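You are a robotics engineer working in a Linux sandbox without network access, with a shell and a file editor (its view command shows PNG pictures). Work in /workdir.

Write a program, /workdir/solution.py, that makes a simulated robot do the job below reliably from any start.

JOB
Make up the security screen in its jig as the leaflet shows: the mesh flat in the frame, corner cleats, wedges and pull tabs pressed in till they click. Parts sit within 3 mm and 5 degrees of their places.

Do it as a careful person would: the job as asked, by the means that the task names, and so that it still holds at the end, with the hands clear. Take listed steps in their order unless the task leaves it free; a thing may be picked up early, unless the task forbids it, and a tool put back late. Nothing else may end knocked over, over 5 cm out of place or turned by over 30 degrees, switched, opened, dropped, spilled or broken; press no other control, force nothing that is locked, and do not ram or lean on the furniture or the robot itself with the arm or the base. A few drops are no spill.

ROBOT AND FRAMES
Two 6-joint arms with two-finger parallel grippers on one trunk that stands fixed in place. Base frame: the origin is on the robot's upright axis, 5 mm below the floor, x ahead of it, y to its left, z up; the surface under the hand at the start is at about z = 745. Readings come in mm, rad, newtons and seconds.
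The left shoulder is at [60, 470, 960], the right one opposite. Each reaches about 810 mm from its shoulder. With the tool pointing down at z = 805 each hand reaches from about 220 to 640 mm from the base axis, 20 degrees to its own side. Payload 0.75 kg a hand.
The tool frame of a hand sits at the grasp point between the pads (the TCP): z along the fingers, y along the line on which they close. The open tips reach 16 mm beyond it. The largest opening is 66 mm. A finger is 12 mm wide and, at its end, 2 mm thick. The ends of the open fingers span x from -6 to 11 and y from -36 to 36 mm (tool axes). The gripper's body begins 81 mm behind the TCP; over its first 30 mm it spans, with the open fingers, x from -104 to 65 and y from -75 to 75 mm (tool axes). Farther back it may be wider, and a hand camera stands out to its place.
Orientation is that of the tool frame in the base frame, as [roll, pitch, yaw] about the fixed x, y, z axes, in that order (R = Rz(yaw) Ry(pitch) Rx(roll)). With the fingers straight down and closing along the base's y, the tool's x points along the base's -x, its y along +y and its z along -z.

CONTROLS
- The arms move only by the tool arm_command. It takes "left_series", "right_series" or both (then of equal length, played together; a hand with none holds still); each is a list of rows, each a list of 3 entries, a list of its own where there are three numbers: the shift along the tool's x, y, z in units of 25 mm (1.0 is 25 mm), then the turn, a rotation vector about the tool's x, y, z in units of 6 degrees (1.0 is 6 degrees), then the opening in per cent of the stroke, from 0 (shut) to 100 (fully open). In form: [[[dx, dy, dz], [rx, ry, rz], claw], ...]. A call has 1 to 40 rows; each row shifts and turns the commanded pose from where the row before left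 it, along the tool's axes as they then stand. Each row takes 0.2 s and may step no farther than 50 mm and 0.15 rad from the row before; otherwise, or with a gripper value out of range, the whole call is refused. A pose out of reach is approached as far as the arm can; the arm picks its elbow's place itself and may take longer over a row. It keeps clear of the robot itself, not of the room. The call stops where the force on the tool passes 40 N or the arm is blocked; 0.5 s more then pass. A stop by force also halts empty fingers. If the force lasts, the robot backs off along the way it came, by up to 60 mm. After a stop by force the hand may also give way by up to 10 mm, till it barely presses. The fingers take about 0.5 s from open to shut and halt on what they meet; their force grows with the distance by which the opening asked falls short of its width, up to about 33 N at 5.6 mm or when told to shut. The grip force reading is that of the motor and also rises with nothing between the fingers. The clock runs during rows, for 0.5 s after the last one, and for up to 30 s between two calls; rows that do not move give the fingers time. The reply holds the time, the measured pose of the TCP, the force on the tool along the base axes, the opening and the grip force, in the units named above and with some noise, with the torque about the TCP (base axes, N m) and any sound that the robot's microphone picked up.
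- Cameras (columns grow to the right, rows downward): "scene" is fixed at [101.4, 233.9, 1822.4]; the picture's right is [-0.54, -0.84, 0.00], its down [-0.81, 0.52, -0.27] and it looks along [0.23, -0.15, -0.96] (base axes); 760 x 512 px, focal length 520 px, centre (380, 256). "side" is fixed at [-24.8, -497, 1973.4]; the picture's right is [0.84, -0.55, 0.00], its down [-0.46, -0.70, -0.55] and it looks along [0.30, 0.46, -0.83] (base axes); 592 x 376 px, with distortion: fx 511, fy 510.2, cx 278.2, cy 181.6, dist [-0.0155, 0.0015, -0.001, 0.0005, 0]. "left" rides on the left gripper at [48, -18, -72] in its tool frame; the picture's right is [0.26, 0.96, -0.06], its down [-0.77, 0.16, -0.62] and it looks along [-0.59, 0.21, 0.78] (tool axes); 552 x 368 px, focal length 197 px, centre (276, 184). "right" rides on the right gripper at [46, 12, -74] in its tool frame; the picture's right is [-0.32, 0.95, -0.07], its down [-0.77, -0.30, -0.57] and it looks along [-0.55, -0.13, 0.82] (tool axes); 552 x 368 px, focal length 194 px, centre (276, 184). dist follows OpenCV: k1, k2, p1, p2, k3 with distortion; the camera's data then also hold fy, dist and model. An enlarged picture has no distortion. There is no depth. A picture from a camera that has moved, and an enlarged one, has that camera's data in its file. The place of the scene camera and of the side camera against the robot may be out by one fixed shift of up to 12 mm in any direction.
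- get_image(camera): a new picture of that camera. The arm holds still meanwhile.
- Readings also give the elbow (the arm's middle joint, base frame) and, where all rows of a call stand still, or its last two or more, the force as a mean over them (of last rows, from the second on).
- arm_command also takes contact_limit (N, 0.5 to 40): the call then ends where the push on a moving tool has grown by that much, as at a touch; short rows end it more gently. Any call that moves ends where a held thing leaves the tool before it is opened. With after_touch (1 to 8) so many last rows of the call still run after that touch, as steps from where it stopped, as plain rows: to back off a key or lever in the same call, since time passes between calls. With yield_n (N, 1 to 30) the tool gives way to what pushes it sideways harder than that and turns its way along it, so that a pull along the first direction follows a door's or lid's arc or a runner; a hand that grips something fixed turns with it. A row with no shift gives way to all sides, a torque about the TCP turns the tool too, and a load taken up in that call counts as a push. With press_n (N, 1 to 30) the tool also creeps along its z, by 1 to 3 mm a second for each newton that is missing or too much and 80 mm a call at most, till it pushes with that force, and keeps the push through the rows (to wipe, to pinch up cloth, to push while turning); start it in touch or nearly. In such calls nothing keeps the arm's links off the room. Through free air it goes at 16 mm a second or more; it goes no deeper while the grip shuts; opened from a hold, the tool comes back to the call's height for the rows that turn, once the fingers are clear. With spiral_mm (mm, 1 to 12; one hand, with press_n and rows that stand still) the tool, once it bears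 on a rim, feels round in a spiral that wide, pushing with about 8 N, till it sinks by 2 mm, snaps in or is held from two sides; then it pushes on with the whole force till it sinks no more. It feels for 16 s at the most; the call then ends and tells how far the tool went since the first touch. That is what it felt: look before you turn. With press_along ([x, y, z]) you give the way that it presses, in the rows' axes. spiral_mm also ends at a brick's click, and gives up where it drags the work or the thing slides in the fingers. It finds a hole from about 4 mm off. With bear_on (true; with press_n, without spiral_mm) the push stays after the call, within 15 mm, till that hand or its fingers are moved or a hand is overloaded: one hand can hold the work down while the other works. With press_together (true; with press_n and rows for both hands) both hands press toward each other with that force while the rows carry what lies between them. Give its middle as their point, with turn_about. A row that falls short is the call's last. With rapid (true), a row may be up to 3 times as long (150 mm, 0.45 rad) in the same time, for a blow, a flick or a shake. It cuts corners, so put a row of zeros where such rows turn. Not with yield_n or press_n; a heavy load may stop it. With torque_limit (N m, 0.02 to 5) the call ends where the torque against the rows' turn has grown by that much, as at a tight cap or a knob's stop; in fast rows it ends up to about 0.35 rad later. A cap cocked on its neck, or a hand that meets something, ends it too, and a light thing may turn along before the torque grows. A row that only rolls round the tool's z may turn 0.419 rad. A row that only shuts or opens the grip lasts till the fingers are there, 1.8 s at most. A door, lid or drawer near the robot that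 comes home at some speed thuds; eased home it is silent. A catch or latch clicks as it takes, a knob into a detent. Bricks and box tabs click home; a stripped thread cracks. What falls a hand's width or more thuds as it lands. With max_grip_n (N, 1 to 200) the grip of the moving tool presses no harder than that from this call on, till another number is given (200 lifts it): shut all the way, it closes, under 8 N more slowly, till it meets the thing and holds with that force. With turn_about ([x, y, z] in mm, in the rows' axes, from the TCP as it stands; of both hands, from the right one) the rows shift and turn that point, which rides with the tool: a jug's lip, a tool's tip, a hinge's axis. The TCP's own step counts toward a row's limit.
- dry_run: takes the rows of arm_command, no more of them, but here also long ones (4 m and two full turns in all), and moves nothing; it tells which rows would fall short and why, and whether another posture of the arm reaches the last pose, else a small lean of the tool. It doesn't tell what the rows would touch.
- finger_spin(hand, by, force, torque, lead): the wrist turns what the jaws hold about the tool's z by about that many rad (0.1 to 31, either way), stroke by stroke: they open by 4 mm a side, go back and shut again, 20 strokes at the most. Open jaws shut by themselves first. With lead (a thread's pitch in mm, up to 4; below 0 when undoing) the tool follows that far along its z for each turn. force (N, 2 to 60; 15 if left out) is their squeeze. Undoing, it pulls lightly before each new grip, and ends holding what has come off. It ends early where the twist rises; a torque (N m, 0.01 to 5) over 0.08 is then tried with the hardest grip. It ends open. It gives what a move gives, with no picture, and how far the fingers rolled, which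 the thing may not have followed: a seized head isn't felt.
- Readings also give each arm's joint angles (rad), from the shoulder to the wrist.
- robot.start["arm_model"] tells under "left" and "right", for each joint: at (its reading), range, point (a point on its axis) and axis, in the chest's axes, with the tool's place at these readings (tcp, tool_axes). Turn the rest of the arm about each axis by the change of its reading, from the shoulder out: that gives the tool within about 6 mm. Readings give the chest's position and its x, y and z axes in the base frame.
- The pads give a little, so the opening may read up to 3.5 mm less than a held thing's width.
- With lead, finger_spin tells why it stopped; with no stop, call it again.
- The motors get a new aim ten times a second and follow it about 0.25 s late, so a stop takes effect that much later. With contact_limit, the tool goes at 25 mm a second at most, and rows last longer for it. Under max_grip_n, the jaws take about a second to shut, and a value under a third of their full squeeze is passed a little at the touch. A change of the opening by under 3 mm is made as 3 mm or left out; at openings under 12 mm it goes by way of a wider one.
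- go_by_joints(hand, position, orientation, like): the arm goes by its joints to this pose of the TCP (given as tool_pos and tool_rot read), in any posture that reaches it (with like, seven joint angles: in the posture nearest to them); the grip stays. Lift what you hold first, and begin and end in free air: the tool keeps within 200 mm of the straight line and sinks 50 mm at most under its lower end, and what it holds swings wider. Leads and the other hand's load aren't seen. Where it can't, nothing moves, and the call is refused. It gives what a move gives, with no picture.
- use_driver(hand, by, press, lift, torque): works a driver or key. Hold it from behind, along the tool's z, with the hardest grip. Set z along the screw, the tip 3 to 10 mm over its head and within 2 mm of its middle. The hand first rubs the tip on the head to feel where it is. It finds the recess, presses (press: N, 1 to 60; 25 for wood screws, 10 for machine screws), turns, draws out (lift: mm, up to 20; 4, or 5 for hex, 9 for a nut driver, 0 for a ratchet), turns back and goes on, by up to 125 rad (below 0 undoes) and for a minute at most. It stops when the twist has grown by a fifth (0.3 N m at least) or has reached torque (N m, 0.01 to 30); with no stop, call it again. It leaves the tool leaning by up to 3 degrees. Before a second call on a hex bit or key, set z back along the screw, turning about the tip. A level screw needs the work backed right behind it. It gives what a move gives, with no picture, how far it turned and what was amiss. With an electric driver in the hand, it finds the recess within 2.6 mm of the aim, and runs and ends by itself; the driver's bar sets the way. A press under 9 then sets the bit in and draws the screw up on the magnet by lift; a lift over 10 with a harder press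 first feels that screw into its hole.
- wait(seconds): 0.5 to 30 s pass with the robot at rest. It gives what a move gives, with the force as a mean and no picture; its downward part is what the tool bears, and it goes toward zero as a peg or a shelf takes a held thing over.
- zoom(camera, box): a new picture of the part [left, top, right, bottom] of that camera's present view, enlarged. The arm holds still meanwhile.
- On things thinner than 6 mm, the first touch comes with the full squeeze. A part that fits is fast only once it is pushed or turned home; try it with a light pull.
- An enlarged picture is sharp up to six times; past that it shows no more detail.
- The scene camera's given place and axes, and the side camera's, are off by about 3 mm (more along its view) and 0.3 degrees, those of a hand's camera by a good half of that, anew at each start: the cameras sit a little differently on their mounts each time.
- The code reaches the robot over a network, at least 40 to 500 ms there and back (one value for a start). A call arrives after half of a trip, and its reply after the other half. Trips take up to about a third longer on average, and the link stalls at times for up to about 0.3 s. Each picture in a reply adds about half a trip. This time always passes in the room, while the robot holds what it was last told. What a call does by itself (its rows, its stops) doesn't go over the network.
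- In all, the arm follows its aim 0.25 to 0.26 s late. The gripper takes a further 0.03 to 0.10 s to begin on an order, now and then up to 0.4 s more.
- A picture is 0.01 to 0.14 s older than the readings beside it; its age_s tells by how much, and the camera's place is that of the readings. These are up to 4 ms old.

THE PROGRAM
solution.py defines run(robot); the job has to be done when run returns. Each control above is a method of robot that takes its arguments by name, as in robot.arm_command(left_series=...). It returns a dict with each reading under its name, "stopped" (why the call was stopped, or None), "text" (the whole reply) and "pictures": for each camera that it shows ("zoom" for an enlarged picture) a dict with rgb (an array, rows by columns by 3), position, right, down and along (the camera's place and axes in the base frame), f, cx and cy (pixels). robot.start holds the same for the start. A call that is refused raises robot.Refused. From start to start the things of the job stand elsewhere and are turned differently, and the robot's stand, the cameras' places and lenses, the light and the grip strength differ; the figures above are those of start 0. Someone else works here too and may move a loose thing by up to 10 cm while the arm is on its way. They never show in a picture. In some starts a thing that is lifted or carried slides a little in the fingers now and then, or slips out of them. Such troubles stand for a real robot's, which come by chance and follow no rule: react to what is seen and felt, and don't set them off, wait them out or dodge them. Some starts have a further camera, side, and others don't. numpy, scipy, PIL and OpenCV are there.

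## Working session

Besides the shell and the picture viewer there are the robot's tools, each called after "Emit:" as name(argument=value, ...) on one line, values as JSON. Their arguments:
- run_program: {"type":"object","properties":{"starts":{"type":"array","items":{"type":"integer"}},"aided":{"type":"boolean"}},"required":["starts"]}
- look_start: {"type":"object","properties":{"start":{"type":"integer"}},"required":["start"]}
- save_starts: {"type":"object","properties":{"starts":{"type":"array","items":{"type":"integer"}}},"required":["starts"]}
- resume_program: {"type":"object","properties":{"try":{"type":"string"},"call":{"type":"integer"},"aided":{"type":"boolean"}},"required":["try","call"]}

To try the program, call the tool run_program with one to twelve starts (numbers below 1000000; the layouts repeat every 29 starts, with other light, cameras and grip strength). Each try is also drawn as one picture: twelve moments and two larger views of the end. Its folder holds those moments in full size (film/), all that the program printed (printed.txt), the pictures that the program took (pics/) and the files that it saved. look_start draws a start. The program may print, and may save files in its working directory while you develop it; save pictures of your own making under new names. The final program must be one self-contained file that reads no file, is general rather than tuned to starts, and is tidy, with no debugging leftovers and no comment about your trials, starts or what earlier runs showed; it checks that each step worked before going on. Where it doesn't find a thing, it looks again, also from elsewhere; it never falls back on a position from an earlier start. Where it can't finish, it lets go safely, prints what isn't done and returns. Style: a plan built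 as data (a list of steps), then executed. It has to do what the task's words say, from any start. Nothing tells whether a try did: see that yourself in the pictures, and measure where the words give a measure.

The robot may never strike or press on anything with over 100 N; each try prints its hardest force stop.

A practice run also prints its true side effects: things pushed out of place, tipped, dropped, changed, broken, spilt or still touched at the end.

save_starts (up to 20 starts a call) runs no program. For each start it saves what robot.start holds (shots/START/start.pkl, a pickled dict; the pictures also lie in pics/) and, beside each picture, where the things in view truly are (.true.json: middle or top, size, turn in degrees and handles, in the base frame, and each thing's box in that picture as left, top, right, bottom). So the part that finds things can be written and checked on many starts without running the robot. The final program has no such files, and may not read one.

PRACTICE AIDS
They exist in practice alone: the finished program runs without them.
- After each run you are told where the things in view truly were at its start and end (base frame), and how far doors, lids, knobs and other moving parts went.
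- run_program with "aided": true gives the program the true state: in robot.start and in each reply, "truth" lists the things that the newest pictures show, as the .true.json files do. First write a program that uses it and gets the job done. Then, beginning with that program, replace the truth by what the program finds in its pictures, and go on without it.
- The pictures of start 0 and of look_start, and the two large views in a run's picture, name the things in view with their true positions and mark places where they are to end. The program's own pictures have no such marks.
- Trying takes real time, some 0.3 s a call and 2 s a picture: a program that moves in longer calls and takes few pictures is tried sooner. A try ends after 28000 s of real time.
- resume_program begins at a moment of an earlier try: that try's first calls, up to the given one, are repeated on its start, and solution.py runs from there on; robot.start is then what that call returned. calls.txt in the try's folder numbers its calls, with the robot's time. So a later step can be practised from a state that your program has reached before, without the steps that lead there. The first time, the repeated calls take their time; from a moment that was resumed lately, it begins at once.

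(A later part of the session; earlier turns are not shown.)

```bash
cd /workdir && cat src/h_work.py
```

```text
# ---------------------------------------------------------------- the work

PADS = np.array([(x, y, 15.0) for x in (-25, 30) for y in (-15, 15)])
MOST_KNOCKS, MOST_SEARCHES = 5, 4
LIGHT_PUSH, FIRM_PUSH = 6.0, 30.0
ON_A_STOP = [shift(0, 3.5 * side, STOP_HEIGHT / 2) @ turn(11 * side * DEG * X, BAR_WIDTH / 2 * Y) for side in SIDES]
NUDGES = [shift((k > 1) * 1.2 * turn(k * 137.5 * DEG * Z)[:3, 0]) for k in range(10)]


def nearest_alike(thing, seat):
    return min(alike(thing.kind, seat), key=lambda pose: stride(pose, thing.pose))


def misfit(thing, seat):
    """How far the thing's corners are from their places at most: sideways, and in height."""
    gaps = apart(thing.pose, nearest_alike(thing, seat), thing.kind.shape.corners)
    return gaps[:2].max(), gaps[2]


def leaning(pose):
    """Whether a part leans too much to one side in this pose to go in by itself."""
    return abs(pose[2, 1]) > np.sin(9 * DEG)


def best_face(sights, thing):
    """The pose of a wedge on the table: the one it has, unless it fits the picture much better on another face."""
    shape, yaw, trials = thing.kind.shape, heading(thing.pose), []
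    poses = [lying(shape, face, *thing.middle[:2], yaw, TABLE_HEIGHT) for face in rolled(0, 49, -49, 90, -90, 180)]
    own = max(poses, key=lambda pose: pose[2, :3] @ thing.pose[2, :3])
    for pose in poses:
        found = match(sights, [Body(shape, pose)], thing.middle, doubt_of((3, 4, 2), (2, 1, 1), turn(yaw * Z)))
        head_start = (pose is own) * (9 if own is poses[0] else 28)
        trials.append((found.score + 150 * found.share + head_start, thing.pose if pose is own else found.motion @ pose))
    return max(trials, key=lambda trial: trial[0])[1]


def slid(sights, thing):
    """Whether a bar fits the picture much better some way along its length, where its sides look just the same."""
    doubt = doubt_of((6, 0.3, 0.3), 0.3, thing.pose)
    guesses = [(thing.pose @ shift(along * X), doubt, 12 * (along == 0)) for along in both_ways(25, 45, 65, 85)]
    return stride(best_guess(sights, thing.kind.shape, thing.middle, guesses)[0], thing.pose) > 12


class Fitter:
    """Carries out the steps of the plan with whichever arm suits."""

    def __init__(self, robot):
        self.bench, self.arms = Bench(robot), [Arm(robot, side) for side in SHOULDERS]
        self.parked, self.calibrated = set(), set()
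        self.step = self.move = self.nudges = None
        self.shunned, self.drifts, self.searched = [], {}, False
        self.margins = itertools.cycle((0, 7, -7))  # Jagged edges can look like wires, but not at every enlargement.

    # ---- getting about

    def park(self, arm):
        way = np.sign(SHOULDERS[arm.side][1])
        pose = shift(190, way * 660, 1030) @ turn(way * 0.9 * Z) @ DOWN
        for _ in range(3 * (arm not in self.parked)):
            arm.stand_off()
            arm.anchor()
            arm.follow(*route(arm, pose, self.bench.bodies(arm.load)))
            if stride(arm.pose, pose) < 120:
                break
        self.parked.add(arm)

    def clear_view(self):
        for arm in self.arms:
            self.park(arm)

    def travel(self, arm, pose):
        for other in self.arms:
            if other is not arm:
                self.park(other)
        arm.adrift |= arm in self.parked  # A stop of the other arm resets this one's command as well.
        self.parked.discard(arm)
        arm.stand_off()
        arm.arrive(pose, route(arm, pose, self.bench.bodies(arm.load)))

    def nearest_arm(self, point):
        return min(self.arms, key=lambda arm: np.linalg.norm(point - SHOULDERS[arm.side]) + 60 * (arm in self.parked))

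    # ---- looking

    def survey(self, anew):
        self.clear_view()
        if 'jig' not in self.bench.fixtures:
            self.bench.find_jig()
        self.bench.survey(self.step.kind, anew)

    def surroundings(self, arm, *but):
        if arm.load:
            arm.load.pose = arm.pose @ arm.load_in_tool
        return [arm.fingers, *self.bench.bodies(*but)]

    def look(self, arm):
        """A picture from the hand, placed by the jig and the parts that are known to sit in it."""
        view, bench = arm.picture(), self.bench
        if np.linalg.norm((arm.pose - bench.jig)[:2, 3]) < 240:
            seated = [thing for thing in bench.things if thing.seated and thing.kind.name != 'mesh']
            landmarks = [bench.fixtures['jig'], *(thing.body for thing in seated)]
            others = [body for body in self.surroundings(arm, *seated) if body is not landmarks[0]]
            arm.calibration.learn(view, arm.camera, arm.pose[:3, 3], landmarks, others, least=0.4)
        return view

    def calibrate(self, arm):
        """Looks at the jig in several postures of the wrist."""
        if arm in self.calibrated:
            return
        x, y = self.bench.jig[:2, 3] - SHOULDERS[arm.side][:2]
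        toward = shift(*SHOULDERS[arm.side][:2], self.bench.jig[2, 3]) @ turn(np.arctan2(y, x) * Z)
        near = min(np.hypot(x, y) - 60, 540)
        arm.opening = Arm.STROKE
        postures = ((-60, 0, 110, 20, 0, 0), (0, 50, 85, 25, 15, 60), (-20, -50, 80, 5, -15, -60),
                    (20, 0, 75, 30, -15, 10), (0, 0, 75, 0, 10, 120))
        for out, aside, up, lean, roll, spin in postures:
            self.travel(arm, toward @ shift(near + out, aside, up) @ turn(DEG * np.array([roll, -lean, 0]))
                        @ turn(spin * DEG * Z) @ DOWN)
            arm.learn_fingers(self.look(arm))
        self.calibrated.add(arm)

    def refind(self, arm, thing):
        """Finds a loose thing with the hand's camera; on the dark frame, only few of its edges show."""
        view = self.bench.prepared(self.look(arm), thing.kind, thing.middle)
        least = (0.18 if self.bench.on_jig(thing.middle) else 0.35) * 0.75 ** self.bench.times_lost(thing)
        others, before = self.surroundings(arm, thing), thing.pose
        seek = functools.partial(arm.calibration.learn, view, arm.camera, thing.middle, [thing.body], others)
        widely = thing.doubt + doubt_of((4, 4, 5), (6, 3, 3), turn(heading(thing.pose) * Z))
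        found = seek(thing.doubt, least) or seek(widely, least + 0.12)
        if not found or np.linalg.norm(apply(found.motion, thing.middle) - thing.middle) > 22:
            raise Lost(thing, 'is not where it was')
        thing.pose, thing.merit = found.motion @ thing.pose, max(thing.merit, 2 * found.share)
        on_table = corners_of(thing.body)[:, 2].min() < TABLE_HEIGHT + 4
        if 'bar' in thing.kind.name and on_table and not self.bench.times_lost(thing) and slid([(view, others)], thing):
            raise Lost(thing, 'has been moved along its length')
        if 'wedge' in thing.kind.name and on_table:
            thing.pose = best_face([(view, others)], thing)
        if np.linalg.norm(rotvec(thing.pose @ inv(before))) > 20 * DEG:
            raise Trouble(f'the {thing.kind.name} lies otherwise than it seemed to')

    def inspect(self, arm, thing):
        """Goes to look at a thing from above."""
        self.calibrate(arm)
        arm.opening = Arm.STROKE
        self.travel(arm, viewpoint(arm, thing.middle, 60))
        self.refind(arm, thing)

    def search(self, kind):
        """The loose parts of a kind; unless the scene camera has made sure of one, the hands look for it."""
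        bench = self.bench
        enough, self.searched = 0 if self.searched else SURE, True
        spots = [thing.middle for thing in bench.loose(kind.name) + bench.lost[-1:] + bench.of_kind('board')]
        spots += [bench.jig[:3, 3]] + [(x, y) for y in (500, 300, 100, -100, -300, -480) for x in (330, 540)]
        for x, y, *_ in spots:
            if any(thing.merit >= enough for thing in bench.loose(kind.name)):
                break
            point = np.array([x, y, TABLE_HEIGHT])
            arm = self.nearest_arm(point)
            if hand_fits(viewpoint(arm, point, 140), 0, bench.bodies()):
                self.calibrate(arm)
                arm.opening = 0
                self.travel(arm, viewpoint(arm, point, 140))
                bench.find(Plan(self.look(arm), bench.beyond_table), kind.name)
        if not bench.loose(kind.name):
            bench.start_over(kind.name)
            raise Trouble(f'no {kind.name} is to be found')
        return bench.loose(kind.name)

    def hard_to_see(self, thing):
        """Against the frame's many lines, the ends of a wedge can't be made out."""
        return 'wedge' in thing.kind.name and self.bench.on_jig(thing.middle)

    def watch_load(self, arm, play=1.0, roll=0.4):
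        """Finds where the load sits in the fingers: about where it did, or slid some way along the pads."""
        view, thing = self.look(arm), arm.load
        sights, plain = [(view, self.surroundings(arm, thing))], not self.hard_to_see(thing)
        slide = play if plain else 0.1
        little = doubt_of((0.3 * slide, 0.1 * play, 0.3 * slide), (roll, 0.5 * slide, 0.15 * play), arm.pose)
        guesses = [(thing.pose, little, 7)] + plain * [(thing.pose, little + doubt_of((4, 0, 3), (1, 8, 0), arm.pose), 0)]
        thing.pose = best_guess(sights, thing.kind.shape, apply(arm.pose, TIP - 4 * Z), guesses)[0]
        arm.load_in_tool = inv(arm.pose) @ thing.pose

    def show_load(self, move):
        """Looks at the load against the bare table."""
        arm = move.arm
        self.travel(arm, shift(40 * Z) @ put_aside(self.bench, move).goal @ inv(arm.load_in_tool))
        self.watch_load(arm, 4.0, 3.0)

    def review(self, arm, thing, seat):
        """Takes a part to be in its seat, unless the picture speaks against that; tells whether the part shows."""
        seat = nearest_alike(thing, seat)
        guesses = [(seat, doubt_of(0.7, (0.5, 0.2, 0.2), seat), 11), (thing.pose, doubt_of(2.0, (2.5, 1.5, 1.5), seat), 0)]
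        if 'bar' in thing.kind.name:
            guesses += [(seat @ pose, doubt_of((3, 3, 0.7), (0.7, 0.5, 1.5), seat), 0) for pose in ON_A_STOP]
        sights = [(self.look(arm), self.surroundings(arm, thing))]
        pose, share = best_guess(sights, thing.kind.shape, thing.middle, guesses)
        thing.pose = pose if share > 0.35 else guesses[0][0]
        return share > 0.35

    def watch_sheet(self, thing):
        self.clear_view()
        pose = self.bench.mesh_on_frame(next(self.margins))
        if pose is None:
            raise Lost(thing, 'is not to be seen on the frame')
        thing.pose = pose

    # ---- handling

    def pick(self, move):
        _, arm, thing, grip, *_ = move
        self.calibrate(arm)
        arm.opening, up = grip.opening, along_pads(thing.pose @ grip.pose)
        scoop = 4 * (Z - up[2] * up)  # Of a rolled hand, the lower finger is to touch first.
        self.travel(arm, shift((grip.depth + 28) * up) @ thing.pose @ grip.pose)
        for _ in range(2):
            self.refind(arm, thing)
            arm.check_reach(thing.pose @ grip.pose, 3.0)
            if apply(thing.pose @ grip.pose, GRIPPER.corners)[:, 2].min() < TABLE_HEIGHT:
                raise Trouble(f'the {thing.kind.name} is tilted too far for this grip')
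            arm.settle(shift((grip.depth + 5) * up + scoop) @ thing.pose @ grip.pose, PADS, (1.2, 1.2, 2.0))
        arm.sink((arm.tip - scoop - apply(thing.pose @ grip.pose, TIP))[2] + grip.dig, up)
        arm.grip(0)
        if not -3.5 < arm.width - grip.width < 2:
            self.shunned.append(grip.pose)
            raise Lost(thing, 'was missed by the fingers')
        offset = twist_between(inv(grip.pose), inv(arm.pose) @ thing.pose, TIP) * (1, 0, 1, 1, 1, 0)
        arm.lift(thing, twisted(inv(grip.pose), offset, TIP), arm.width)
        # Once lifted, a part turns flat to the pads, except for a wedge that they hold across its corners.
        side = max(np.vstack([arm.load_in_tool[:3, :3].T * way for way in SIDES]), key=lambda axis: axis[1])
        wedged = 'wedge' in thing.kind.name and arm.width > grip.width - 0.35
        if side[1] > 0.9 and (not wedged or self.bench.in_board(thing.kind, thing.pose)):
            arm.load_in_tool, side, wedged = turn(np.cross(side, Y), TIP - 3 * Z) @ arm.load_in_tool, Y, False
        self.watch_load(arm, 4.0, 1 + 20 * abs(side[2]))
        if wedged and move.manner == 'seat' and len(self.shunned) < 4:
            raise Trouble(f'the {thing.kind.name} sits askew in the fingers')

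    def bring(self, move, height, slack=1.0):
        """Holds the load at this height exactly above its goal."""
        _, arm, thing, *_ = move
        self.travel(arm, shift((height + 18) * Z) @ attitude(move) @ inv(arm.load_in_tool))
        self.watch_load(arm)
        for attempt in range(8):
            place, tolerance = shift(height * Z) @ attitude(move), slack * 1.12 ** attempt * np.array([0.5, 0.5, 1.4])
            arm.settle(place @ inv(arm.load_in_tool), apply(arm.load_in_tool, thing.kind.shape.corners), tolerance)
            self.watch_load(arm)
            if (apart(thing.pose, place, thing.kind.shape.corners) < 1.5 * tolerance).all():
                return
        raise Trouble(f'the {thing.kind.name} does not come to rest above its place')

    def lower(self, move, beyond=0.0):
        """Lowers the load till it is at its goal beside one of the fingertips."""
        arm = move.arm
        tips = TIP + np.outer(SIDES, arm.width / 2 * Y)
        arm.sink((apply(arm.pose, tips) - apply(move.goal @ inv(arm.load_in_tool), tips))[:, 2].min() + beyond)

    def way_in(self, move):
        """The offset at which the load is lowered, and the slides from there, each with its offset, load and pull.

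        A short bar is slid in from outside till it drops behind the stops.  A wedge goes in with the end nearer to
        the fingers first, and is slid till that end butts on its neighbour; if it leans, its foot is slid into the groove.
        """
        entry, aim = np.multiply(self.step.entry, (SIDES[int(apply(move.grip.pose, TIP)[0] > 0)], 1, 1)), attitude(move)
        onward = [(-share * entry * (1, 1, 0), LIGHT_PUSH, 8.0) for share in (0, 0.35, 0.7) if any(entry)]
        if 'wedge' not in self.step.kind:
            return entry, onward
        if not leaning(aim):
            return entry, [(np.zeros(3), 0.0, 16.0), *onward[1:]]
        lean = (inv(move.goal) @ aim)[1, 2] * Y
        return entry + 6 * lean, [(4 * lean, 0.0, 5.0), (-11 * lean, LIGHT_PUSH, 8.0)]

    def enter(self, move, nudge):
        """Lowers the load into the mouth of its seat, allowing for how the arm has drifted in doing so before."""
        arm, (entry, slides) = move.arm, self.way_in(move)
        aimed = move._replace(goal=shift(-self.drifts[arm]) @ move.goal @ nudge @ shift(entry))
        self.bring(aimed, self.step.height)
        above, shallow = arm.tip, max(apply(inv(arm.load_in_tool) - move.grip.pose, TIP)[2], 0)
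        self.lower(aimed, shallow * self.step.clicks)
        self.drifts[arm] = 0.3 * self.drifts[arm] + np.clip(arm.tip - above, -3, 3) * (0.6, 0.6, 0)
        for offset, load, pull in slides:
< truncated lines 280-308 >
...ame:
            arm.load, thing.pose = None, shift(4 * Z) @ goal
            arm.grip(arm.width + 3.5)
            arm.drag(shift(-3 * unit(lean) - 9 * lean) @ arm.pose, 0.0, 6.0)

    def set_down(self, move):
        _, arm, thing, _, goal, _ = move
        shape = thing.kind.shape
        self.bring(move, 6.0, 3.0)
        self.lower(move, 0.8)
        arm.release()
        face = min(thing.kind.faces, key=lambda face: np.linalg.norm((face - goal)[2, :3]))
        floor = corners_of(Body(shape, goal))[:, 2].min()
        thing.pose = lying(shape, face, *thing.middle[:2], heading(thing.pose), floor)
        thing.doubt = doubt_of((2.5, 2.5, 0.7), (2, 1, 3), turn(heading(thing.pose) * Z))

    def touch(self, arm, thing, grip):
        """Sets the fingertips down at the thing; gives how much higher than planned they come to rest."""
        self.calibrate(arm)
        arm.opening, pose = grip.opening, thing.pose @ grip.pose
        self.travel(arm, shift((grip.depth + 25) * Z) @ pose)
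        self.look(arm)
        arm.settle(shift((grip.depth + 8) * Z) @ pose, PADS, (1.2, 1.2, 2.0))
        arm.sink((arm.tip - apply(pose, TIP))[2] + grip.dig)
        return (arm.tip - apply(pose, TIP))[2]

    def look_anew_for(self, thing):
        self.bench.things.remove(thing)
        self.survey(anew=False)

    # ---- the manners of a move

    def relay(self, move):
        self.pick(move)
        self.set_down(move)

    def tumble(self, move):
        """Sets a wedge down on an edge and tips it over onto its next face."""
        _, arm, thing, _, goal, _ = move
        self.pick(move)
        self.bring(move, 6.0, 3.0)
        self.lower(move, 0.8)
        arm.load, way = None, np.cross(Z, goal[:3, 0])
        arm.drag(shift(4 * way) @ arm.pose, 1.5 * LIGHT_PUSH)
        arm.grip(arm.width + 3.5)
        arm.glide(18 * way, 3.0)
        arm.release()
        self.look_anew_for(thing)

    def rescue(self, move):
        """Takes a part as it happens to lie, and lays it where it is plain to see."""
        _, arm, thing, grip, goal, _ = move
        seen = copy.copy(thing)
        if not self.bench.on_jig(thing.middle):
            with contextlib.suppress(Trouble):
                self.inspect(arm, seen)
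        thing.pose = shift(seen.middle - thing.middle) @ thing.pose
        self.touch(arm, thing, grip)
        arm.grip(0)
        if arm.width < 4:
            raise Lost(thing, 'was missed by the fingers')
        arm.lift(thing, inv(arm.pose) @ thing.pose, 7.0)
        self.travel(arm, shift(22 * Z) @ goal @ grip.pose)
        self.lower(move)
        arm.grip(grip.opening)
        arm.release()
        self.look_anew_for(thing)

    def haul(self, move):
        """Drags a thing by its top; gives how much higher than thought that was."""
        _, arm, thing, grip, goal, _ = move
        felt, start = self.touch(arm, thing, grip), arm.pose
        arm.drag(goal @ inv(thing.pose) @ start, LIGHT_PUSH)
        twist = twist_between(start, arm.pose, apply(start, TIP)) * (1, 1, 0, 0, 0, 1)
        thing.pose, way = twisted(thing.pose, twist, apply(start, TIP)), np.linalg.norm(twist[:3])
        thing.doubt = doubt_of((1.5 + way / 8, 1.5 + way / 8, 0.7), (1, 1, 1 + way / 12))
        arm.rise()
        return felt

    def seat(self, move):
        _, arm, thing, _, goal, _ = move
        self.pick(move)
        arm.clicks = 0
        for nudge in itertools.islice(self.nudges, 5):
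            if self.hard_to_see(thing):
                self.show_load(move)
            aim = attitude(move)
            self.enter(move, nudge)
            if self.push_in(move, aim):
                break
            arm.glide(15 * Z)
        else:
            raise Trouble(f'the {thing.kind.name} does not go in')
        if leaning(aim) and not thing.clicked:
            self.stand_up(move)
        arm.release()
        thing.doubt = doubt_of(1.5, (2, 1.5, 1.5), thing.pose)
        if not (thing.clicked or self.review(arm, thing, goal) or self.step.clicks):
            raise Lost(thing, 'is not where it was put')

    def spread(self, move):
        """Takes the mesh by its faces and lays it on the frame, far edge first."""
        _, arm, thing, grip, goal, _ = move
        self.inspect(arm, thing)
        thing.doubt, arm.opening = doubt_of(1.0, 0.7), grip.opening
        outside, under, *tilting = sheet_path(thing.body, grip, False)
        self.travel(arm, outside)
        arm.settle(outside, PADS, (2.0, 2.0, 2.0))
        self.look(arm)
        arm.glide((under - arm.pose)[:3, 3])
        in_tool = inv(grip.pose) @ shift((apply(under, TIP) - arm.tip) * (1, 1, 0) @ thing.pose[:3, :3])
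        arm.grip(GAPES[0])
        arm.sweep(tilting, GAPES[1:])
        arm.grip(0)
        arm.lift(thing, in_tool, grip.width)
        self.look(arm)
        outside, *tilting = sheet_path(Body(thing.kind.shape, goal), grip._replace(pose=inv(arm.load_in_tool)), True)
        self.travel(arm, shift(25 * Z) @ tilting[-1])
        self.look(arm)
        arm.settle(shift(15 * Z) @ tilting[-1], apply(arm.load_in_tool, thing.kind.shape.corners), (1.5, 1.5, 3.0))
        arm.glide((tilting[-1] - arm.pose)[2, 3] * Z)
        arm.load = None
        arm.grip(GAPES[-1])
        arm.sweep(tilting[-2::-1], GAPES[-2::-1])
        self.look(arm)
        # Drawn out level, the lower finger could catch in a groove; left flat, it could take the mesh along.
        away, sag = (outside - tilting[0])[:3, 3], (tilting[0] - arm.pose)[2, 3]
        arm.glide(away + np.clip(16 + 2 * sag, 12, 24) * Z)
        steeper = [shift(8 * k * Z) @ turn(10 * k * DEG * unit(np.cross(away, Z)), arm.tip) @ arm.pose for k in (1, 2, 3)]
        arm.sweep(steeper, (36, 50, 64))
        thing.pose, thing.doubt = shift(1.3 * Z) @ goal, doubt_of((5, 5, 1), (1, 1, 3))

    # ---- finishing a part that has been put in

    def press_home(self, thing, seat):
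        """Presses on the part where it stands highest, and slides a bar too, till it sits; tells whether it does."""
        spots = top_spots(thing.kind)
        for attempt in range(4):
            aside, high = misfit(thing, seat)
            heard = any(arm.clicks for arm in self.arms)
            if thing.clicked or aside < 2.5 and high < 2.5 and (heard or not self.step.clicks):
                return True
            if attempt == 3 or aside > (4 if self.step.clicks else 14) or high > 5.5 + thing.kind.shape.radius / 30:
                break
            weighted = [(*spot, cost - apply(thing.pose, spot)[2] / 2) for *spot, cost in spots]
            hold = next(holds(self.arms, [thing.pose], touches(weighted), self.bench.bodies(thing)), None)
            if not hold:
                break
            self.touch(hold.arm, thing, hold.grip)
            pressed = apply(hold.grip.pose, TIP)
            if 'wedge' in thing.kind.name and (hold.arm.tip - apply(seat, pressed))[2] > 7.3:
                raise Lost(thing, 'has fallen over')
            if not self.step.clicks:
                way = apply(nearest_alike(thing, seat) - thing.pose, pressed * (1, 1, 0)) * (1, 1, 0)
                hold.arm.drag(shift(way + 1.5 * unit(way)) @ hold.arm.pose, LIGHT_PUSH)
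            thing.clicked = hold.arm.press(FIRM_PUSH + 3 * attempt if self.step.clicks else 2 * LIGHT_PUSH)
            felt = (hold.arm.tip - apply(seat, pressed))[2] > -4
            hold.arm.rise()
            spots = [(*spot, cost + 3 * (np.linalg.norm(spot - pressed) < 10)) for *spot, cost in spots]
            if not (thing.clicked or self.review(hold.arm, thing, seat) or felt):
                raise Lost(thing, 'is not where it was put')
        return False

    def ease_in(self, thing, seat):
        """Slides the mesh on the frame till it drops into its recess; tells whether it has."""
        if not self.bench.on_jig(thing.middle):
            return False
        fits, aside, ahead, sunk = 0, np.inf, 1, True
        for _ in range(10):
            # A mesh that is caught on the rim by a hair seems to fit, too; a further push takes it in.
            # One that stays a single wire out however it is pushed has had its wires miscounted.
            self.watch_sheet(thing)
            goal = nearest_alike(thing, seat)
            before, aside = aside, misfit(thing, goal)[0]
            fits = fits + 1 if aside < 1.6 and sunk else (fits + 0.35) * (aside < 1.6 + sunk * WIRE_PITCH)
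            if fits >= 2:
                return True
            way = np.clip((inv(thing.pose) @ goal)[:3, 3], -0.5, 0.5) * (2, 2, 0)
            ahead = -2 if ahead > 0 and aside > max(before - 1, 3) else 1  # A leading edge that catches is relieved.
            spots = [(*spot, cost - ahead * (spot @ way) / 60) for *spot, cost in top_spots(thing.kind)]
            twist = twist_between(thing.pose, goal @ shift(1.5 * way)) * (1, 1, 0, 0, 0, 1)
            path = np.array([twisted(thing.pose, share * twist) for share in np.linspace(0, 1, 6)])
            span = 45 if abs(twist[5]) < 3 * DEG else 64
            choices = holds(self.arms, [thing.pose], touches(spots, span), self.bench.bodies(thing))
            hold = next((hold for hold in choices if strain(hold.arm, path @ hold.grip.pose).max() < np.inf), None)
            if not hold:
                break
            sunk = self.haul(Move(0, hold.arm, thing, hold.grip, twisted(thing.pose, twist), 'haul')) < 1
        raise Trouble('the mesh does not drop into its recess')

    # ---- the steps

    def advance(self):
        """Does the next thing that the step needs; tells whether the step is done."""
        bench, step = self.bench, self.step
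        seat = bench.jig @ shift((bench.scale - 1) * step.place[:3, 3]) @ step.place
        things = self.search(bench.kinds[step.kind])
        things = [thing for thing in things if bench.on_jig(thing.middle)] or things
        things = [thing for thing in things if thing.merit >= SURE] or things
        for thing in things:
            if step.finish(self, thing, seat):
                thing.pose, thing.seated = nearest_alike(thing, seat), True
                return True
        self.move = step.choose(bench, self.arms, things, seat, self.shunned)
        if not self.move:
            if bench.on_jig(things[0].middle):
                raise Lost(things[0], 'lies awry on the jig')
            self.inspect(self.nearest_arm(things[0].middle), things[0])
            raise Trouble(f'no hand can take the {step.kind} as it lies')
        if self.move.manner == 'haul':
            self.inspect(self.move.arm, self.move.thing)
        getattr(self, self.move.manner)(self.move)
        return False

    def free_hands(self):
        """Lays down what the hands hold, and lifts them clear."""
        for arm in set(self.arms) - self.parked:
            with contextlib.suppress(Trouble):
                if arm.load:
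                    arm.glide(20 * Z)
                    self.set_down(put_aside(self.bench, self.move))
            if arm.load:
                corners = corners_of(Body(arm.load.kind.shape, arm.pose @ arm.load_in_tool))
                arm.sink(max((corners[:, 2] - self.bench.floor_under(corners, arm.load)).min(), 1))
                self.bench.lose(arm.load)
            arm.release()

    def carry_out(self, step):
        """Works at the step till it has been checked as done; after trouble, it begins again with a new look."""
        self.step, self.move, self.shunned, self.nudges = step, None, [], itertools.cycle(NUDGES)
        self.drifts, self.searched, troubled = dict.fromkeys(self.arms, np.zeros(3)), False, False
        for arm in self.arms:
            arm.clicks = arm.knocks = 0
        for rounds in range(step.most_rounds):
            try:
                if troubled:
                    self.free_hands()
                if troubled or not rounds:
                    self.survey(anew=not rounds)
                troubled = False
                if self.advance():
                    return
            except Trouble as trouble:
                print(f'{step.title}: {trouble}')
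                troubled = True
                if isinstance(trouble, Lost):
                    self.bench.lose(trouble.thing)
                if self.move:
                    self.shunned.append(self.move.grip.pose)
            if sum(arm.knocks for arm in self.arms) >= MOST_KNOCKS:
                raise Trouble('the arms keep meeting something')
            if self.bench.vain_searches[step.kind] >= MOST_SEARCHES:
                break
        raise Trouble('it has not worked after many attempts')


# ---------------------------------------------------------------- the plan

# place: in the jig's frame; entry: the offset from it at which the part is lowered, from this height, to be slid home.
Step = namedtuple('Step', 'title kind place clicks choose finish height entry most_rounds',
                  defaults=(False, part_move, Fitter.press_home, 13.0, (0, 0, 0), 28))
NEAR, RIGHT, FAR, LEFT = range(4)


def frame_side(side, inward=0.0, up=0.0, along=0.0):
    """A pose on one side of the frame, in the jig's frame."""
    half, reach = (FRAME_LONG, FRAME_SHORT)[::SIDES[side % 2]]
    return turn(side * np.pi / 2 * Z) @ shift(along * half, inward - reach, up)


PLAN = [
    Step('far long bar', 'long bar', frame_side(FAR)),
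    Step('near long bar', 'long bar', frame_side(NEAR)),
    Step('left short bar', 'short bar', frame_side(LEFT), entry=(0, -4, 6)),
    Step('right short bar', 'short bar', frame_side(RIGHT), entry=(0, -4, 6)),
    Step('far left cleat', 'cleat', frame_side(LEFT, 0, 6.2, -1), clicks=True),
    Step('far right cleat', 'cleat', frame_side(FAR, 0, 6.2, -1), clicks=True),
    Step('near right cleat', 'cleat', frame_side(RIGHT, 0, 6.2, -1), clicks=True),
    Step('near left cleat', 'cleat', frame_side(NEAR, 0, 6.2, -1), clicks=True),
    Step('mesh', 'mesh', shift(BAR_LEDGE * Z), choose=sheet_move, finish=Fitter.ease_in, most_rounds=12),
    Step('far long wedge', 'long wedge', frame_side(FAR, 24.1, 7), clicks=True, entry=(4.5, 0, 4)),
    Step('near long wedge', 'long wedge', frame_side(NEAR, 24.1, 7), clicks=True, entry=(4.5, 0, 4)),
    Step('right short wedge', 'short wedge', frame_side(RIGHT, 24.1, 7), clicks=True, entry=(4.5, 0, 4)),
    Step('left short wedge', 'short wedge', frame_side(LEFT, 24.1, 7), clicks=True, entry=(4.5, 0, 4)),
    Step('left pull tab', 'tab', frame_side(LEFT, 8.6, 6.2), clicks=True, height=20.0),
    Step('right pull tab', 'tab', frame_side(RIGHT, 8.6, 6.2), clicks=True, height=20.0),
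]


def run(robot):
    fitter, done = Fitter(robot), 0
    try:
        for step in PLAN:
            fitter.carry_out(step)
            done += 1
    except (Trouble, robot.Refused) as trouble:
        print(f'Giving up: {trouble}.')
    with contextlib.suppress(Trouble, robot.Refused):
        fitter.free_hands()
        fitter.clear_view()
    print('Not done: ' + ', '.join(step.title for step in PLAN[done:]) if PLAN[done:] else 'The screen is made up.')
```

```bash
cd /workdir && cat src/g_plan.py
```

```text
# ---------------------------------------------------------------- choosing grips, ways and resting places

# pose: of the tool in the part's frame; opening: before the fingers shut; depth: of the fingertips below the top;
# dig: how much lower the hand is sent, so that a fingertip bears on what the part lies on;
# takes: the pose unrolled, and rolled only so far that both fingers still meet the part;
# steeper: how much steeper than usual the hand stays as it takes and lays the mesh, to keep clear of things behind it.
Grip = namedtuple('Grip', 'pose width opening depth cost dig takes steeper', defaults=(0.0, None, (0.0, 0.0)))
Hold = namedtuple('Hold', 'cost arm grip pose')
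Move = namedtuple('Move', 'cost arm thing grip goal manner')
COST = operator.attrgetter('cost')
RELAY_COST = 2.0
BITE, STEEP, SLOPE, STEEPER = 14.0, 40 * DEG, 17 * DEG, np.array([0, 7, 14, 21]) * DEG
GAPES = (28.0, 23.0, 18.0, 13.0)
# Ways through the air, the plainest first: the height at the ends, and how far the arm is raised and folded midway.
ARCHES = ((55, 0, 0), (85, 0, 0), (55, 0.15, 0), (130, 0, 0), (55, 0, 0.25), (85, 0, 0.25), (130, 0, 0.25),
          (85, 0.22, 0), (55, 0, 0.5), (85, 0, 0.5), (130, 0, 0.5), (85, 0.22, 0.25), (130, 0.3, 0),
          (130, 0.5, 0), (130, 0.7, 0))
WEDGE_SPOTS = {'long wedge': (0, 25, 55, 70, 90, 103.5), 'short wedge': (0, 12, 25, 45, 57)}  # The last is the end.
# To right a wedge: its roll as it lies and as it is let go, the tool's roll, and the grip's place, width, room and dig.
WEDGE_ROLLS = ((49, 0, 35, (-1.6, 3.0), 16, 11, 3.4), (90, 58, 0, (-3.5, 11.3), 8, 7, 1.0), (180, 130, 0, (0, 8.3), 6, 7, 1.0))


def both_ways(*values):
    return (0, *(way * value for value in values for way in SIDES))


def pinches(spots, width, depth, rolls=(0,), yaw=0.0, leans=both_ways(10, 20, 28, 35, 41, 46, 50), room=11.0,
            spare=0.0, dig=0.0, most_roll=15):
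    """Grips across a part; a spot is the point between the fingertips, at their least height, with its cost."""
    grips, mild = [], rolls[0] + np.clip(np.subtract(rolls, rolls[0]), -15, most_roll)
    turns = np.array([[turn(yaw * Z) @ turn(roll * DEG * X) for roll in angles] for angles in (rolls, mild)])
    for (*spot, cost), lean, flip in itertools.product(spots, leans, (0, np.pi)):
        poses = shift(spot) @ turns @ turn(lean * DEG * Y) @ turn(flip * Z) @ DOWN @ shift(-TIP)
        poses[..., 2, 3] += np.maximum(width / 2 * np.abs(turns[..., 2, 1]), spare) + 5 * np.sin(abs(lean) * DEG)
        camera_low = max(0, -poses[0, 0, 2, 0])
        cost += (lean / 45) ** 2 + 2 * camera_low ** 2
        grips += [Grip(pose, width, width + room, depth, cost + abs(roll) / 6, dig, (poses[0, 0], take))
                  for pose, take, roll in zip(*poses, rolls)]
    return grips


def spots_along(offsets, y, z, lever):
    return [(way * x, y, z, (x / lever) ** 2) for x in offsets for way in SIDES[:1 + bool(x)]]


def near_an_end(grips, half):
    """Makes those grips on a wedge dearer in which the hand's camera does not see an end from close by."""
    ends = [max(apply(inv(grip.pose), [(half, 0, 15), (-half, 0, 15)]).tolist()) - HAND_CAMERA for grip in grips]
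    return [grip._replace(cost=grip.cost + 1.5 * (np.arctan2(x, z) > 2 * DEG)) for grip, (x, _, z) in zip(grips, ends)]


@functools.lru_cache(maxsize=None)
def upright_grips(name, scale):
    """The grips on a part that stands as it does in the screen."""
    if 'bar' in name:
        offsets = scale * np.array((0, 20, 38, 52, 64, 75) if 'long' in name else (0, 14, 30, 46))
        grips = pinches(spots_along(offsets, BAR_WIDTH / 2 * scale, 1.2, 42), BAR_WIDTH * scale, 12 * scale,
                        (*both_ways(6, 11, 15), -20, -25, -31), spare=0.8, most_roll=11)
        return [grip._replace(cost=grip.cost + 45 * grip.pose[2, 1] ** 4) for grip in grips]
    rolls = both_ways(7, 14)
    if 'wedge' in name:
        *offsets, half = scale * np.array(WEDGE_SPOTS[name])
        grips = pinches(spots_along(offsets, 0, 6.8 * scale, 70), 16 * scale, 8 * scale, both_ways(7, 14, 20, 25),
                        spare=0.5, dig=1.5)
        return near_an_end([grip._replace(cost=grip.cost + 45 * grip.pose[2, 1] ** 2) for grip in grips], half)
    if name == 'cleat':
        spots = [(x * scale, 7.75 * scale, 7.6 * scale, ((x - 22) / 25) ** 2) for x in (25, 33, 41)]
        return [grip for legs, yaw in ((spots, 0), ([(y, x, z, cost) for x, y, z, cost in spots], np.pi / 2))
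                for grip in pinches(legs, 15 * scale, 8 * scale, rolls, yaw, spare=2.0)]
    return [grip for width, yaw, cost in ((7, 0, 0), (26, np.pi / 2, 0.3))
            for grip in pinches([(0, 0, 16 * scale, cost)], width * scale, 13 * scale, rolls, yaw)]


def toppled_grips(kind, pose, scale):
    """For a tab or wedge on its side: the face it lies on, grips to carry it, grips to roll it on, and how far to."""
    roll = np.arctan2(pose[2, 1], pose[2, 2]) / DEG
    if kind.name == 'tab':
        faces = (90, 0)
        sets = [pinches([(0, -aside * scale, 1.5, 0)], 26 * scale, 13 * scale, yaw=np.pi / 2, leans=leans, room=14)
                for aside, leans in ((10.5, (0, -15, -30)), (6.5, (-33, -38, -42, -46)))]
    else:
        *faces, tilt, place, width, room, dig = min(WEDGE_ROLLS, key=lambda row: abs(row[0] - roll))
        *offsets, half = scale * np.array(WEDGE_SPOTS[kind.name])
        spots = spots_along(offsets, *np.multiply(place, scale), 70 if width > 8 else 35)
        sets = [pinches(spots, width * scale, 18 - place[1], [angle], room=room, dig=dig) for angle in (0, tilt)]
        sets = [near_an_end(grips, half) if tilt else grips for grips in sets]
    before, after = rolled(*faces)
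    frame = inv(lying(kind.shape, before, 0, 0, 0, 0))
    sets = [[grip._replace(pose=frame @ grip.pose, takes=frame @ grip.takes) for grip in grips] for grips in sets]
    return before, *sets, after


def wide_grips(kind, pose):
    """For a part that lies awry: how to lay it down, and roomy grips from above at several depths."""
    roll = np.arctan2(pose[2, 1], pose[2, 2]) / DEG
    before, face = rolled(roll, roll - np.clip(roll, -33, 33) * (kind.tint != DIM))
    frame = lying(kind.shape, before, 0, 0, 0, 0)
    x, y, z = apply(frame, kind.shape.corners).max(0)
    offsets, width, yaw = ([0], 2 * x, np.pi / 2) if kind.name == 'tab' else (x * np.array((0, 0.25, 0.5, 0.75)), 2 * y, 0)
    spots = [(*spot, cost + spot[2] / 4) for height in (1, 4.5, 8) for *spot, cost in spots_along(offsets, 0, height, 50)]
    return face, [grip._replace(pose=inv(frame) @ grip.pose, cost=grip.cost + 30 / room, dig=-1.5)
                  for room in (24, 13) for grip in pinches(spots, width, z, (0, 12, -12), yaw, room=room)]


def top_spots(kind):
    """Where the fingertips may press on a part, with the costs."""
    x, y, z = kind.shape.high
    if kind.name == 'cleat':
        return [(x * a, y * b, z, 0) for a, b in ((0.18, 0.18), (0.6, 0.16), (0.16, 0.6))]
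    if kind.name == 'mesh':
        return [(a, b, z, (a * a + b * b) / 50 ** 2) for a in (0, 25, -25, 50, -50) for b in (0, 20, -20)]
    if 'bar' in kind.name:
        return [(*spot, cost + extra) for across, extra in ((0.5 * y, 0), (0.1 * y, 3), (0.79 * y, 3))
                for *spot, cost in spots_along((x - across - 6) * np.array((0, 0.45, 0.9)), across, z, 70)]
    return spots_along([0] if kind.name == 'tab' else x * np.array((0, 0.35, 0.7)), 0, z, 70)


def touches(spots, opening=0.0):
    """Ways to set the lowest corners of the fingertips down on the spots; shut fingers may also lean sideways."""
    grips = [grip for yaw in range(0, 180, 20) for grip in pinches(spots, 0.0, 0.0, yaw=yaw * DEG, room=opening)]
    grips += [grip._replace(cost=grip.cost - 3.5) for yaw in range(0, 360, 15) if not opening
              for grip in pinches(spots, 0.0, 0.0, (30, 37, 44, 50), yaw * DEG, [0], 0.0)]
    return [grip._replace(pose=shift(5 * np.sign(grip.pose[2, 0].round(3)) * grip.pose[:3, 0] * (1, 1, 0)) @ grip.pose,
                          dig=2.5) for grip in grips]


@functools.lru_cache(maxsize=None)
def sheet_grips(shape):
    """Grips on the faces of the mesh, best where it juts out farthest from its rest; over a cleat it's let go higher."""
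    (x, y, z), grips = shape.high, []
    shares, swings = both_ways(0.4, 0.62, 0.8), both_ways(18, 28, 36, 43, 50)
    spots = [(x, y * share, 180, 0) for share in shares] + [(x * share, y, 270, 3) for share in shares]
    for (*spot, inward, cost), swing, flip, way in itertools.product(spots, swings, SIDES, (0, np.pi)):
        pose = (turn(way * Z) @ shift(*spot, z / 2) @ turn((inward + swing) * DEG * Z) @ turn(np.pi / 2 * Y)
                @ turn(flip * np.pi / 2 * Z) @ shift(BITE * Z - TIP))
        cost += (inv(pose)[0, 3] / 60) ** 2 + (swing / 40) ** 2
        if (np.abs(apply(pose, TIP)[:2]) < (x - 7, y - 7)).all():
            grips += [Grip(pose, z, GAPES[0] + 16, 0.0, cost - dig / 6, dig) for dig in (0, -3, -6)]
    return grips


def sheet_path(body, grip, in_frame):
    """Tool poses from outside a lying sheet's edge to where the lower finger has tilted the sheet into the grip.

    The gripper is too broad to lie level this near the table, so it starts steeply and flattens as the edge rises.
    """
    flat = body.pose @ grip.pose
    edge, way = apply(flat, TIP - BITE * Z), unit(flat[:3, 2] * (1, 1, 0))
    beyond, axis = (corners_of(body) - edge) @ way, np.cross(Z, way)
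    steeper = grip.steeper[in_frame]
    lever, lift, slope, slant = ((beyond.max(), 16 - grip.dig, SLOPE + steeper, 0.0) if in_frame
                                 else (beyond.mean() + 45, 0.0, SLOPE, steeper))
    path = [shift((1 - share) * lift * Z) @ turn(share * slope * axis, edge + lever * way)
            @ turn(((1 - share) * (STEEP + steeper / 2) + share * slant) * axis, edge)
            @ shift((gape - grip.width) / 2 * Z) @ flat for share, gape in zip(np.linspace(0, 1, len(GAPES)), GAPES)]
    return [shift(-28 * way) @ path[0], *path]


def strain(arm, poses):
    """How awkward these tool poses are for the arm; infinite out of its reach, or with the gripper on the table."""
    joints = arm.calibration.joints(poses)
    room = np.ones((*joints.shape[:-1], 7))
    room[..., :6] = np.minimum(joints - JOINT_LOW, JOINT_HIGH - joints) / (0.4, 0.17, 0.45, 1.4, 0.25, 0.6)
    room[..., 6] = (poses[..., 2, :3] @ GRIPPER.corners.T).min(-1) + poses[..., 2, 3] > TABLE_HEIGHT + 6
    near = (room > 0.1).all(-1) & (poses[..., 0, 3] < 420)
    if near.any():
        room[near, 6] = (plinth_room(arm.side, joints[near]) - 3) / 20
    room = np.clip(room, 0.1, 1)
    return np.where((room > 0.1).all(-1), ((1 - room) ** 2 * (0.8 + 0.4 / room)).sum(-1), np.inf)


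def hand_fits(pose, opening, obstacles):
    """Whether the gripper keeps clear of the obstacles, and the fingers can shut without meeting one."""
    return (gap(Body(GRIPPER, pose), obstacles, 8.0) > 6.0
            and gap(Body(jaws_shape(round(opening)), pose), obstacles, 8.0) > -1.0)


def alike(kind, pose):
    """The poses that look the same as this one."""
    return [pose, pose @ HALF_TURN][:1 + kind.symmetric]


def cheapest(options):
    return min(filter(None, options), key=COST, default=None)


def wary(grips, shunned):
    """Makes those grips dearer that are like the ones that have given trouble."""
    return [grip._replace(cost=grip.cost + sum(stride(grip.pose, bad) < 90 for bad in shunned)) for grip in grips]


def as_taken(grip):
    return grip._replace(pose=grip.takes[-1])


def holds(arms, poses, grips, obstacles, room=1.0):
    """Yields the ways to hold a thing that has one of the poses, best first, with this much more opening."""
    found, table = [], np.array([grip.pose for grip in grips])
    for arm, pose in itertools.product(arms, poses) if grips else ():
        found += [Hold(cost + grip.cost, arm, grip, pose) for cost, grip in zip(strain(arm, pose @ table), grips)]
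    for hold in sorted(found, key=COST)[:400]:
        if hold.cost < np.inf and hand_fits(hold.pose @ hold.grip.pose, hold.grip.opening + room, obstacles):
            yield hold


def direct(bench, arm, thing, grips, seat):
    """The best move with which the arm takes the thing straight to its seat.

    A part turns flat to the pads anyway, so it is taken square if that can be done, and only tilted at its seat.
    """
    obstacles = bench.bodies(thing)
    costs = strain(arm, thing.pose @ np.vstack([grip.takes for grip in grips])).reshape(-1, 2) / 2 + (0, 0.7)
    grips = [grip._replace(cost=grip.cost + pair.min(), takes=[grip.takes[pair.argmin()]])
             for grip, pair in zip(grips, costs) if pair.min() < np.inf]
    return next((Move(cost, arm, thing, as_taken(grip), goal, 'seat')
                 for cost, _, grip, goal in holds([arm], alike(thing.kind, seat), grips, obstacles, -4.0)
                 if hand_fits(thing.pose @ as_taken(grip).pose, grip.opening + 1, obstacles)), None)


def relay(bench, arms, thing, grips, face, later, manner='relay'):
    """The best move that lays the thing down on the face, such that one of the later holds can take it there."""
    obstacles = bench.bodies(thing)
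    first = list(itertools.islice(holds(arms, [thing.pose], grips, obstacles), 240))
    first = first[:20] + first[20::5]
    places, crowding = bench.free_places(thing, face) if first and later else ([], [])
    if not len(places):
        return None
    costs = [np.array([hold.cost + strain(hold.arm, places @ hold.grip.pose) / 2 for hold in group])
             for group in (first, later)]
    if manner == 'tumble':
        costs[0] += [strain(hold.arm, places @ shift((0, 42, 20) @ face[:3, :3]) @ hold.grip.pose) / 2 for hold in first]
    bounds, best = crowding + costs[0].min(0) + costs[1].min(0), None

    def fitting(group, column, place):
        order = [k for k in np.argsort(column)[:8] if column[k] < np.inf]
        return next(((column[k], group[k]) for k in order
                     if hand_fits(place @ group[k].grip.pose, group[k].grip.opening + 3, obstacles)), (np.inf, None))

    for k in np.argsort(bounds)[:600]:
        if bounds[k] + RELAY_COST + 0.2 > (best.cost if best else 1e9):
            break
        (cost, hold), (more, _) = (fitting(group, table[:, k], places[k]) for group, table in zip((first, later), costs))
        cost += more + crowding[k] + RELAY_COST
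        if cost < (best.cost if best else np.inf):
            best = Move(cost, hold.arm, thing, hold.grip, places[k], manner)
    return best


def put_aside(bench, move):
    """A move that ends this one by laying its thing down wherever that is easy."""
    _, arm, thing, grip, *_ = move
    face = min(thing.kind.faces, key=lambda face: np.linalg.norm((face - arm.pose @ arm.load_in_tool)[2, :3]))
    places, crowding = bench.free_places(thing, face)
    costs = crowding + strain(arm, places @ inv(arm.load_in_tool)) if len(places) else []
    for k in np.argsort(costs)[:300]:
        if costs[k] < np.inf and hand_fits(places[k] @ inv(arm.load_in_tool), grip.opening, bench.bodies(thing)):
            return move._replace(goal=places[k])
    raise Trouble(f'there is no room for the {thing.kind.name}')


def haul(bench, arms, thing, grips, onward=0.0):
    """The best move that drags the thing by its top to where it is easier to take, at this cost from there on."""
    def awkwardness(pose):
        later = next(holds([hold.arm], [pose], grips[::3], obstacles, 5.0), None)
        return later.cost if later else 15 + abs(np.linalg.norm((pose[:3, 3] - SHOULDERS[hold.arm.side])[:2]) - 450) / 30

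    obstacles, shape, spots, frame = bench.bodies(thing), thing.kind.shape, top_spots(thing.kind), np.eye(4)
    if thing.pose[2, 2] < 0.95:
        spots = spots_along(shape.high[0] * np.array((0, 0.4, 0.8)), 0, corners_of(thing.body)[:, 2].max() - 1.5, 70)
        frame = inv(thing.pose) @ shift(thing.middle * (1, 1, 0)) @ turn(heading(thing.pose) * Z)
    tops = [grip._replace(pose=frame @ grip.pose) for grip in touches(spots)]
    hold = next(holds(arms, [thing.pose], tops, obstacles), None)
    if not hold:
        return None
    fixed = bench.bodies(*(other for other in bench.things if not other.seated and other.kind.name not in UNDRAWN))
    moves, present, margin = [], awkwardness(thing.pose), min(bench.from_edge(thing.middle), 50)
    for angle in range(0, 360, 30):
        way, cost = turn(angle * DEG * Z)[:3, 0], hold.cost + 2 * RELAY_COST + onward
        for length in range(15, 100, 15):
            goal = shift(length * way) @ thing.pose
            if (gap(Body(shape, shift(3 * Z) @ goal), fixed) < 2 or bench.from_edge(thing.middle + length * way) < margin
                    or strain(hold.arm, goal @ hold.grip.pose) == np.inf or not hand_fits(goal @ hold.grip.pose, 0, fixed)):
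                break
            cost += 0.1 + 4 * (gap(Body(shape, shift(3 * Z) @ goal), obstacles) < 2)
            then = awkwardness(goal) if length in (15, 30, 60, 90) else np.inf
            if then < present - 0.3:
                moves.append(Move(cost + then, hold.arm, thing, hold.grip, goal, 'haul'))
    return cheapest(moves)


def clearing(bench, arms, shape, seat):
    """A move that draws the mesh back on its rest, if it juts out over the way into this seat."""
    for mesh in bench.loose('mesh'):
        if min(gap(Body(shape, shift(height * Z) @ seat), [mesh.body]) for height in (0, 8)) < 7:
            hold = next(holds(arms, [mesh.pose], touches(top_spots(mesh.kind)[:1], 45), bench.bodies(mesh)), None)
            away = shift(16 * unit((mesh.pose - seat)[:3, 3] * (1, 1, 0)))
            return hold and Move(hold.cost, hold.arm, mesh, hold.grip, away @ mesh.pose, 'haul')
    return None


def part_move(bench, arms, things, seat, shunned):
    """The best move that takes one of the things to the seat, or nearer to that; None if there is none."""
    def options(thing):
        """Yields the thing's moves, the more roundabout ones later."""
        if thing.pose[2, 2] > 0.85 or kind.tint != DIM:
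            yield cheapest(direct(bench, arm, thing, grips, seat) for arm in arms)
            yield relay(bench, arms, thing, takes, np.eye(4), seating)
            yield haul(bench, arms, thing, takes, seating[0].cost) if thing.pose[2, 2] > 0.95 else rescue(thing)
            return
        thing.pose = max(alike(kind, thing.pose), key=lambda pose: pose[2, 1])
        face, carrying, rolling, next_face = toppled_grips(kind, thing.pose, bench.scale)
        last_roll = rolling and next_face[2, 2] > 0.9
        at_once = last_roll and kind.name != 'tab'
        yield cheapest(direct(bench, arm, thing, wary(rolling, shunned), seat) for arm in arms if at_once)
        yield relay(bench, arms, thing, wary(rolling, shunned), next_face,
                    *((seating, 'relay') if last_roll else (rolling_on(next_face), 'tumble')))
        worthwhile = not moves or kind.name == 'tab' and not thing.handled
        yield worthwhile and relay(bench, arms, thing, wary(carrying, shunned), face, rolling_on(face))

    def rolling_on(pose):
        """The holds that roll a thing on after it has been let go in this pose and has sunk onto a face."""
        face, _, rolling, _ = toppled_grips(kind, pose, bench.scale)
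        return [Hold(grip.cost + RELAY_COST, arm, grip._replace(pose=inv(pose) @ face @ grip.pose), None)
                for arm in arms for grip in rolling]

    def rescue(thing):
        face, wide = wide_grips(kind, thing.pose)
        again = [Hold(grip.cost, arm, grip, None) for arm in arms for grip in sorted(wide, key=COST)[:2]]
        return relay(bench, arms, thing, wary(wide, shunned), face, again, 'rescue')

    kind, moves = things[0].kind, []
    urgent = (cheapest(rescue(thing) for thing in things if thing.unclear)
              or len(shunned) < 3 and clearing(bench, arms, kind.shape, seat))
    if urgent:
        return urgent
    grips = wary(upright_grips(kind.name, bench.scale), shunned)
    seating = list(itertools.islice(holds(arms, alike(kind, seat), grips, bench.bodies(*things), -4.0), 120))
    if not seating:
        return None
    takes = list(map(as_taken, grips))
    seating = [hold._replace(grip=as_taken(hold.grip)) for hold in seating[:20] + seating[20::5]]
    for detours, found in enumerate(zip(*map(options, things)), 1):
        moves += filter(None, found)
        if moves and cheapest(moves).cost < seating[0].cost + detours * (RELAY_COST + 0.8):
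            break
    return (cheapest(moves) or cheapest(map(rescue, things))
            or cheapest(haul(bench, arms, thing, wide_grips(kind, thing.pose)[1]) for thing in things))


def sheet_move(bench, arms, things, seat, shunned):
    """The best move that takes the mesh to its seat; None if there is none."""
    def approach(arm, grip, body, in_frame):
        """The cost, extra steepness and last pose of the best path to where the sheet lies."""
        paths = np.array([sheet_path(body, grip._replace(steeper=(extra, extra)), in_frame) for extra in STEEPER])
        costs = strain(arm, paths.reshape(-1, 4, 4)).reshape(len(paths), -1).max(1) + STEEPER / (18 * DEG)
        opening = GAPES[0] if in_frame else grip.opening
        return next(((costs[k], STEEPER[k], paths[k, -1]) for k in np.argsort(costs) if costs[k] < np.inf
                     and all(hand_fits(pose, opening, bench.bodies(thing)) for pose in paths[k])), None)

    (thing,), best = things, None
    for grip, arm in itertools.product(sorted(wary(sheet_grips(thing.kind.shape), shunned), key=COST), arms):
        taking = (not best or grip.cost < best.cost) and approach(arm, grip, thing.body, False)
        for goal in alike(thing.kind, seat) if taking else ():
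            laying = approach(arm, grip, Body(thing.kind.shape, goal), True)
            if laying:
                costs, steeper, ends = map(np.array, zip(taking, laying))
                sway = np.linalg.norm((arm.calibration.tool(arm.joints_for(ends).mean(0)) - ends.mean(0))[2, :3])
                cost = grip.cost + costs.sum() + 20 * sway ** 2
                best = cheapest([best, Move(cost, arm, thing, grip._replace(steeper=tuple(steeper)), goal, 'spread')])
    return best


def attitude(move):
    """The goal of the load, tilted as little as the arm's reach asks for, given how it now sits in the fingers."""
    _, arm, thing, grip, goal, _ = move
    tip, corners = apply(goal @ inv(arm.load_in_tool), TIP), apply(goal, thing.kind.shape.corners)
    tip[2] = corners[:, 2].min()
    angles, axes = both_ways(0.4, 1.2, 2.9, 5, 7.5, 10, 13, 16, 20, 24, 28, 33), DEG * turn(heading(goal) * Z)[:3, :2]
    tilts = np.array([turn(axes @ pair, tip) for pair in itertools.product(angles, angles)])
    tilts = tilts[strain(arm, tilts @ goal @ inv(arm.load_in_tool)) < min(strain(arm, goal @ grip.pose), 2.5) + 2]
    if not len(tilts):
        raise Trouble(f'the arm cannot get the {thing.kind.name} there as it is held')
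    tilt = min(tilts, key=lambda tilt: np.ptp((apply(tilt, corners) - corners)[:, 2]))
    return shift((corners.min(0) - apply(tilt, corners).min(0)) * Z) @ tilt @ goal


def viewpoint(arm, point, height):
    """A tool pose this high above the point from which the hand's camera sees it."""
    x, y = (point - SHOULDERS[arm.side])[:2]
    out = np.clip(np.hypot(x, y) + 20, 250, 600)
    return (shift(*SHOULDERS[arm.side][:2], point[2] + height) @ turn(np.arctan2(y, x) * Z) @ shift(out * X)
            @ turn(-max(out - 520, 0) / 400 * Y) @ DOWN)


def route(arm, goal, obstacles):
    """The lowest way through the air to above the goal, as legs for the arm."""
    carried = [Body(GRIPPER, np.eye(4)), Body(finger_shape(round(max(arm.width, arm.opening))), np.eye(4))]
    carried += [Body(arm.load.kind.shape, arm.load_in_tool)] if arm.load else []

    def lowest(pose):
        return min(apply(pose, corners_of(body))[:, 2].min() for body in carried) - TABLE_HEIGHT

    def room(pose):
        return min(lowest(pose) - 15, *(gap(Body(shape, pose @ place), obstacles) for shape, place in carried))

    trials = []
    for rank, (height, hump, fold) in enumerate(ARCHES):
        up, over = (arm.joints_for(shift(max(height - lowest(pose), 0) * Z) @ pose) for pose in (arm.pose, goal))
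        middle = np.clip((up + over) / 2 + (0, -0.6 * fold - hump, fold, 0, -0.4 * fold, 0), JOINT_LOW, JOINT_HIGH)
        samples = np.vstack([np.linspace(up, middle, 8), np.linspace(middle, over, 8)[1:]])
        least = min(plinth_room(arm.side, samples).min() + 10, *(room(arm.calibration.tool(joints)) for joints in samples))
        trials.append((min(least, 15) - 0.4 * rank, up, middle, over))
        if least > 15:
            break
    _, up, middle, over = max(trials, key=lambda trial: trial[0])
    return [(up, Arm.BRISK), (middle, Arm.FAST), (over, Arm.FAST)]
```

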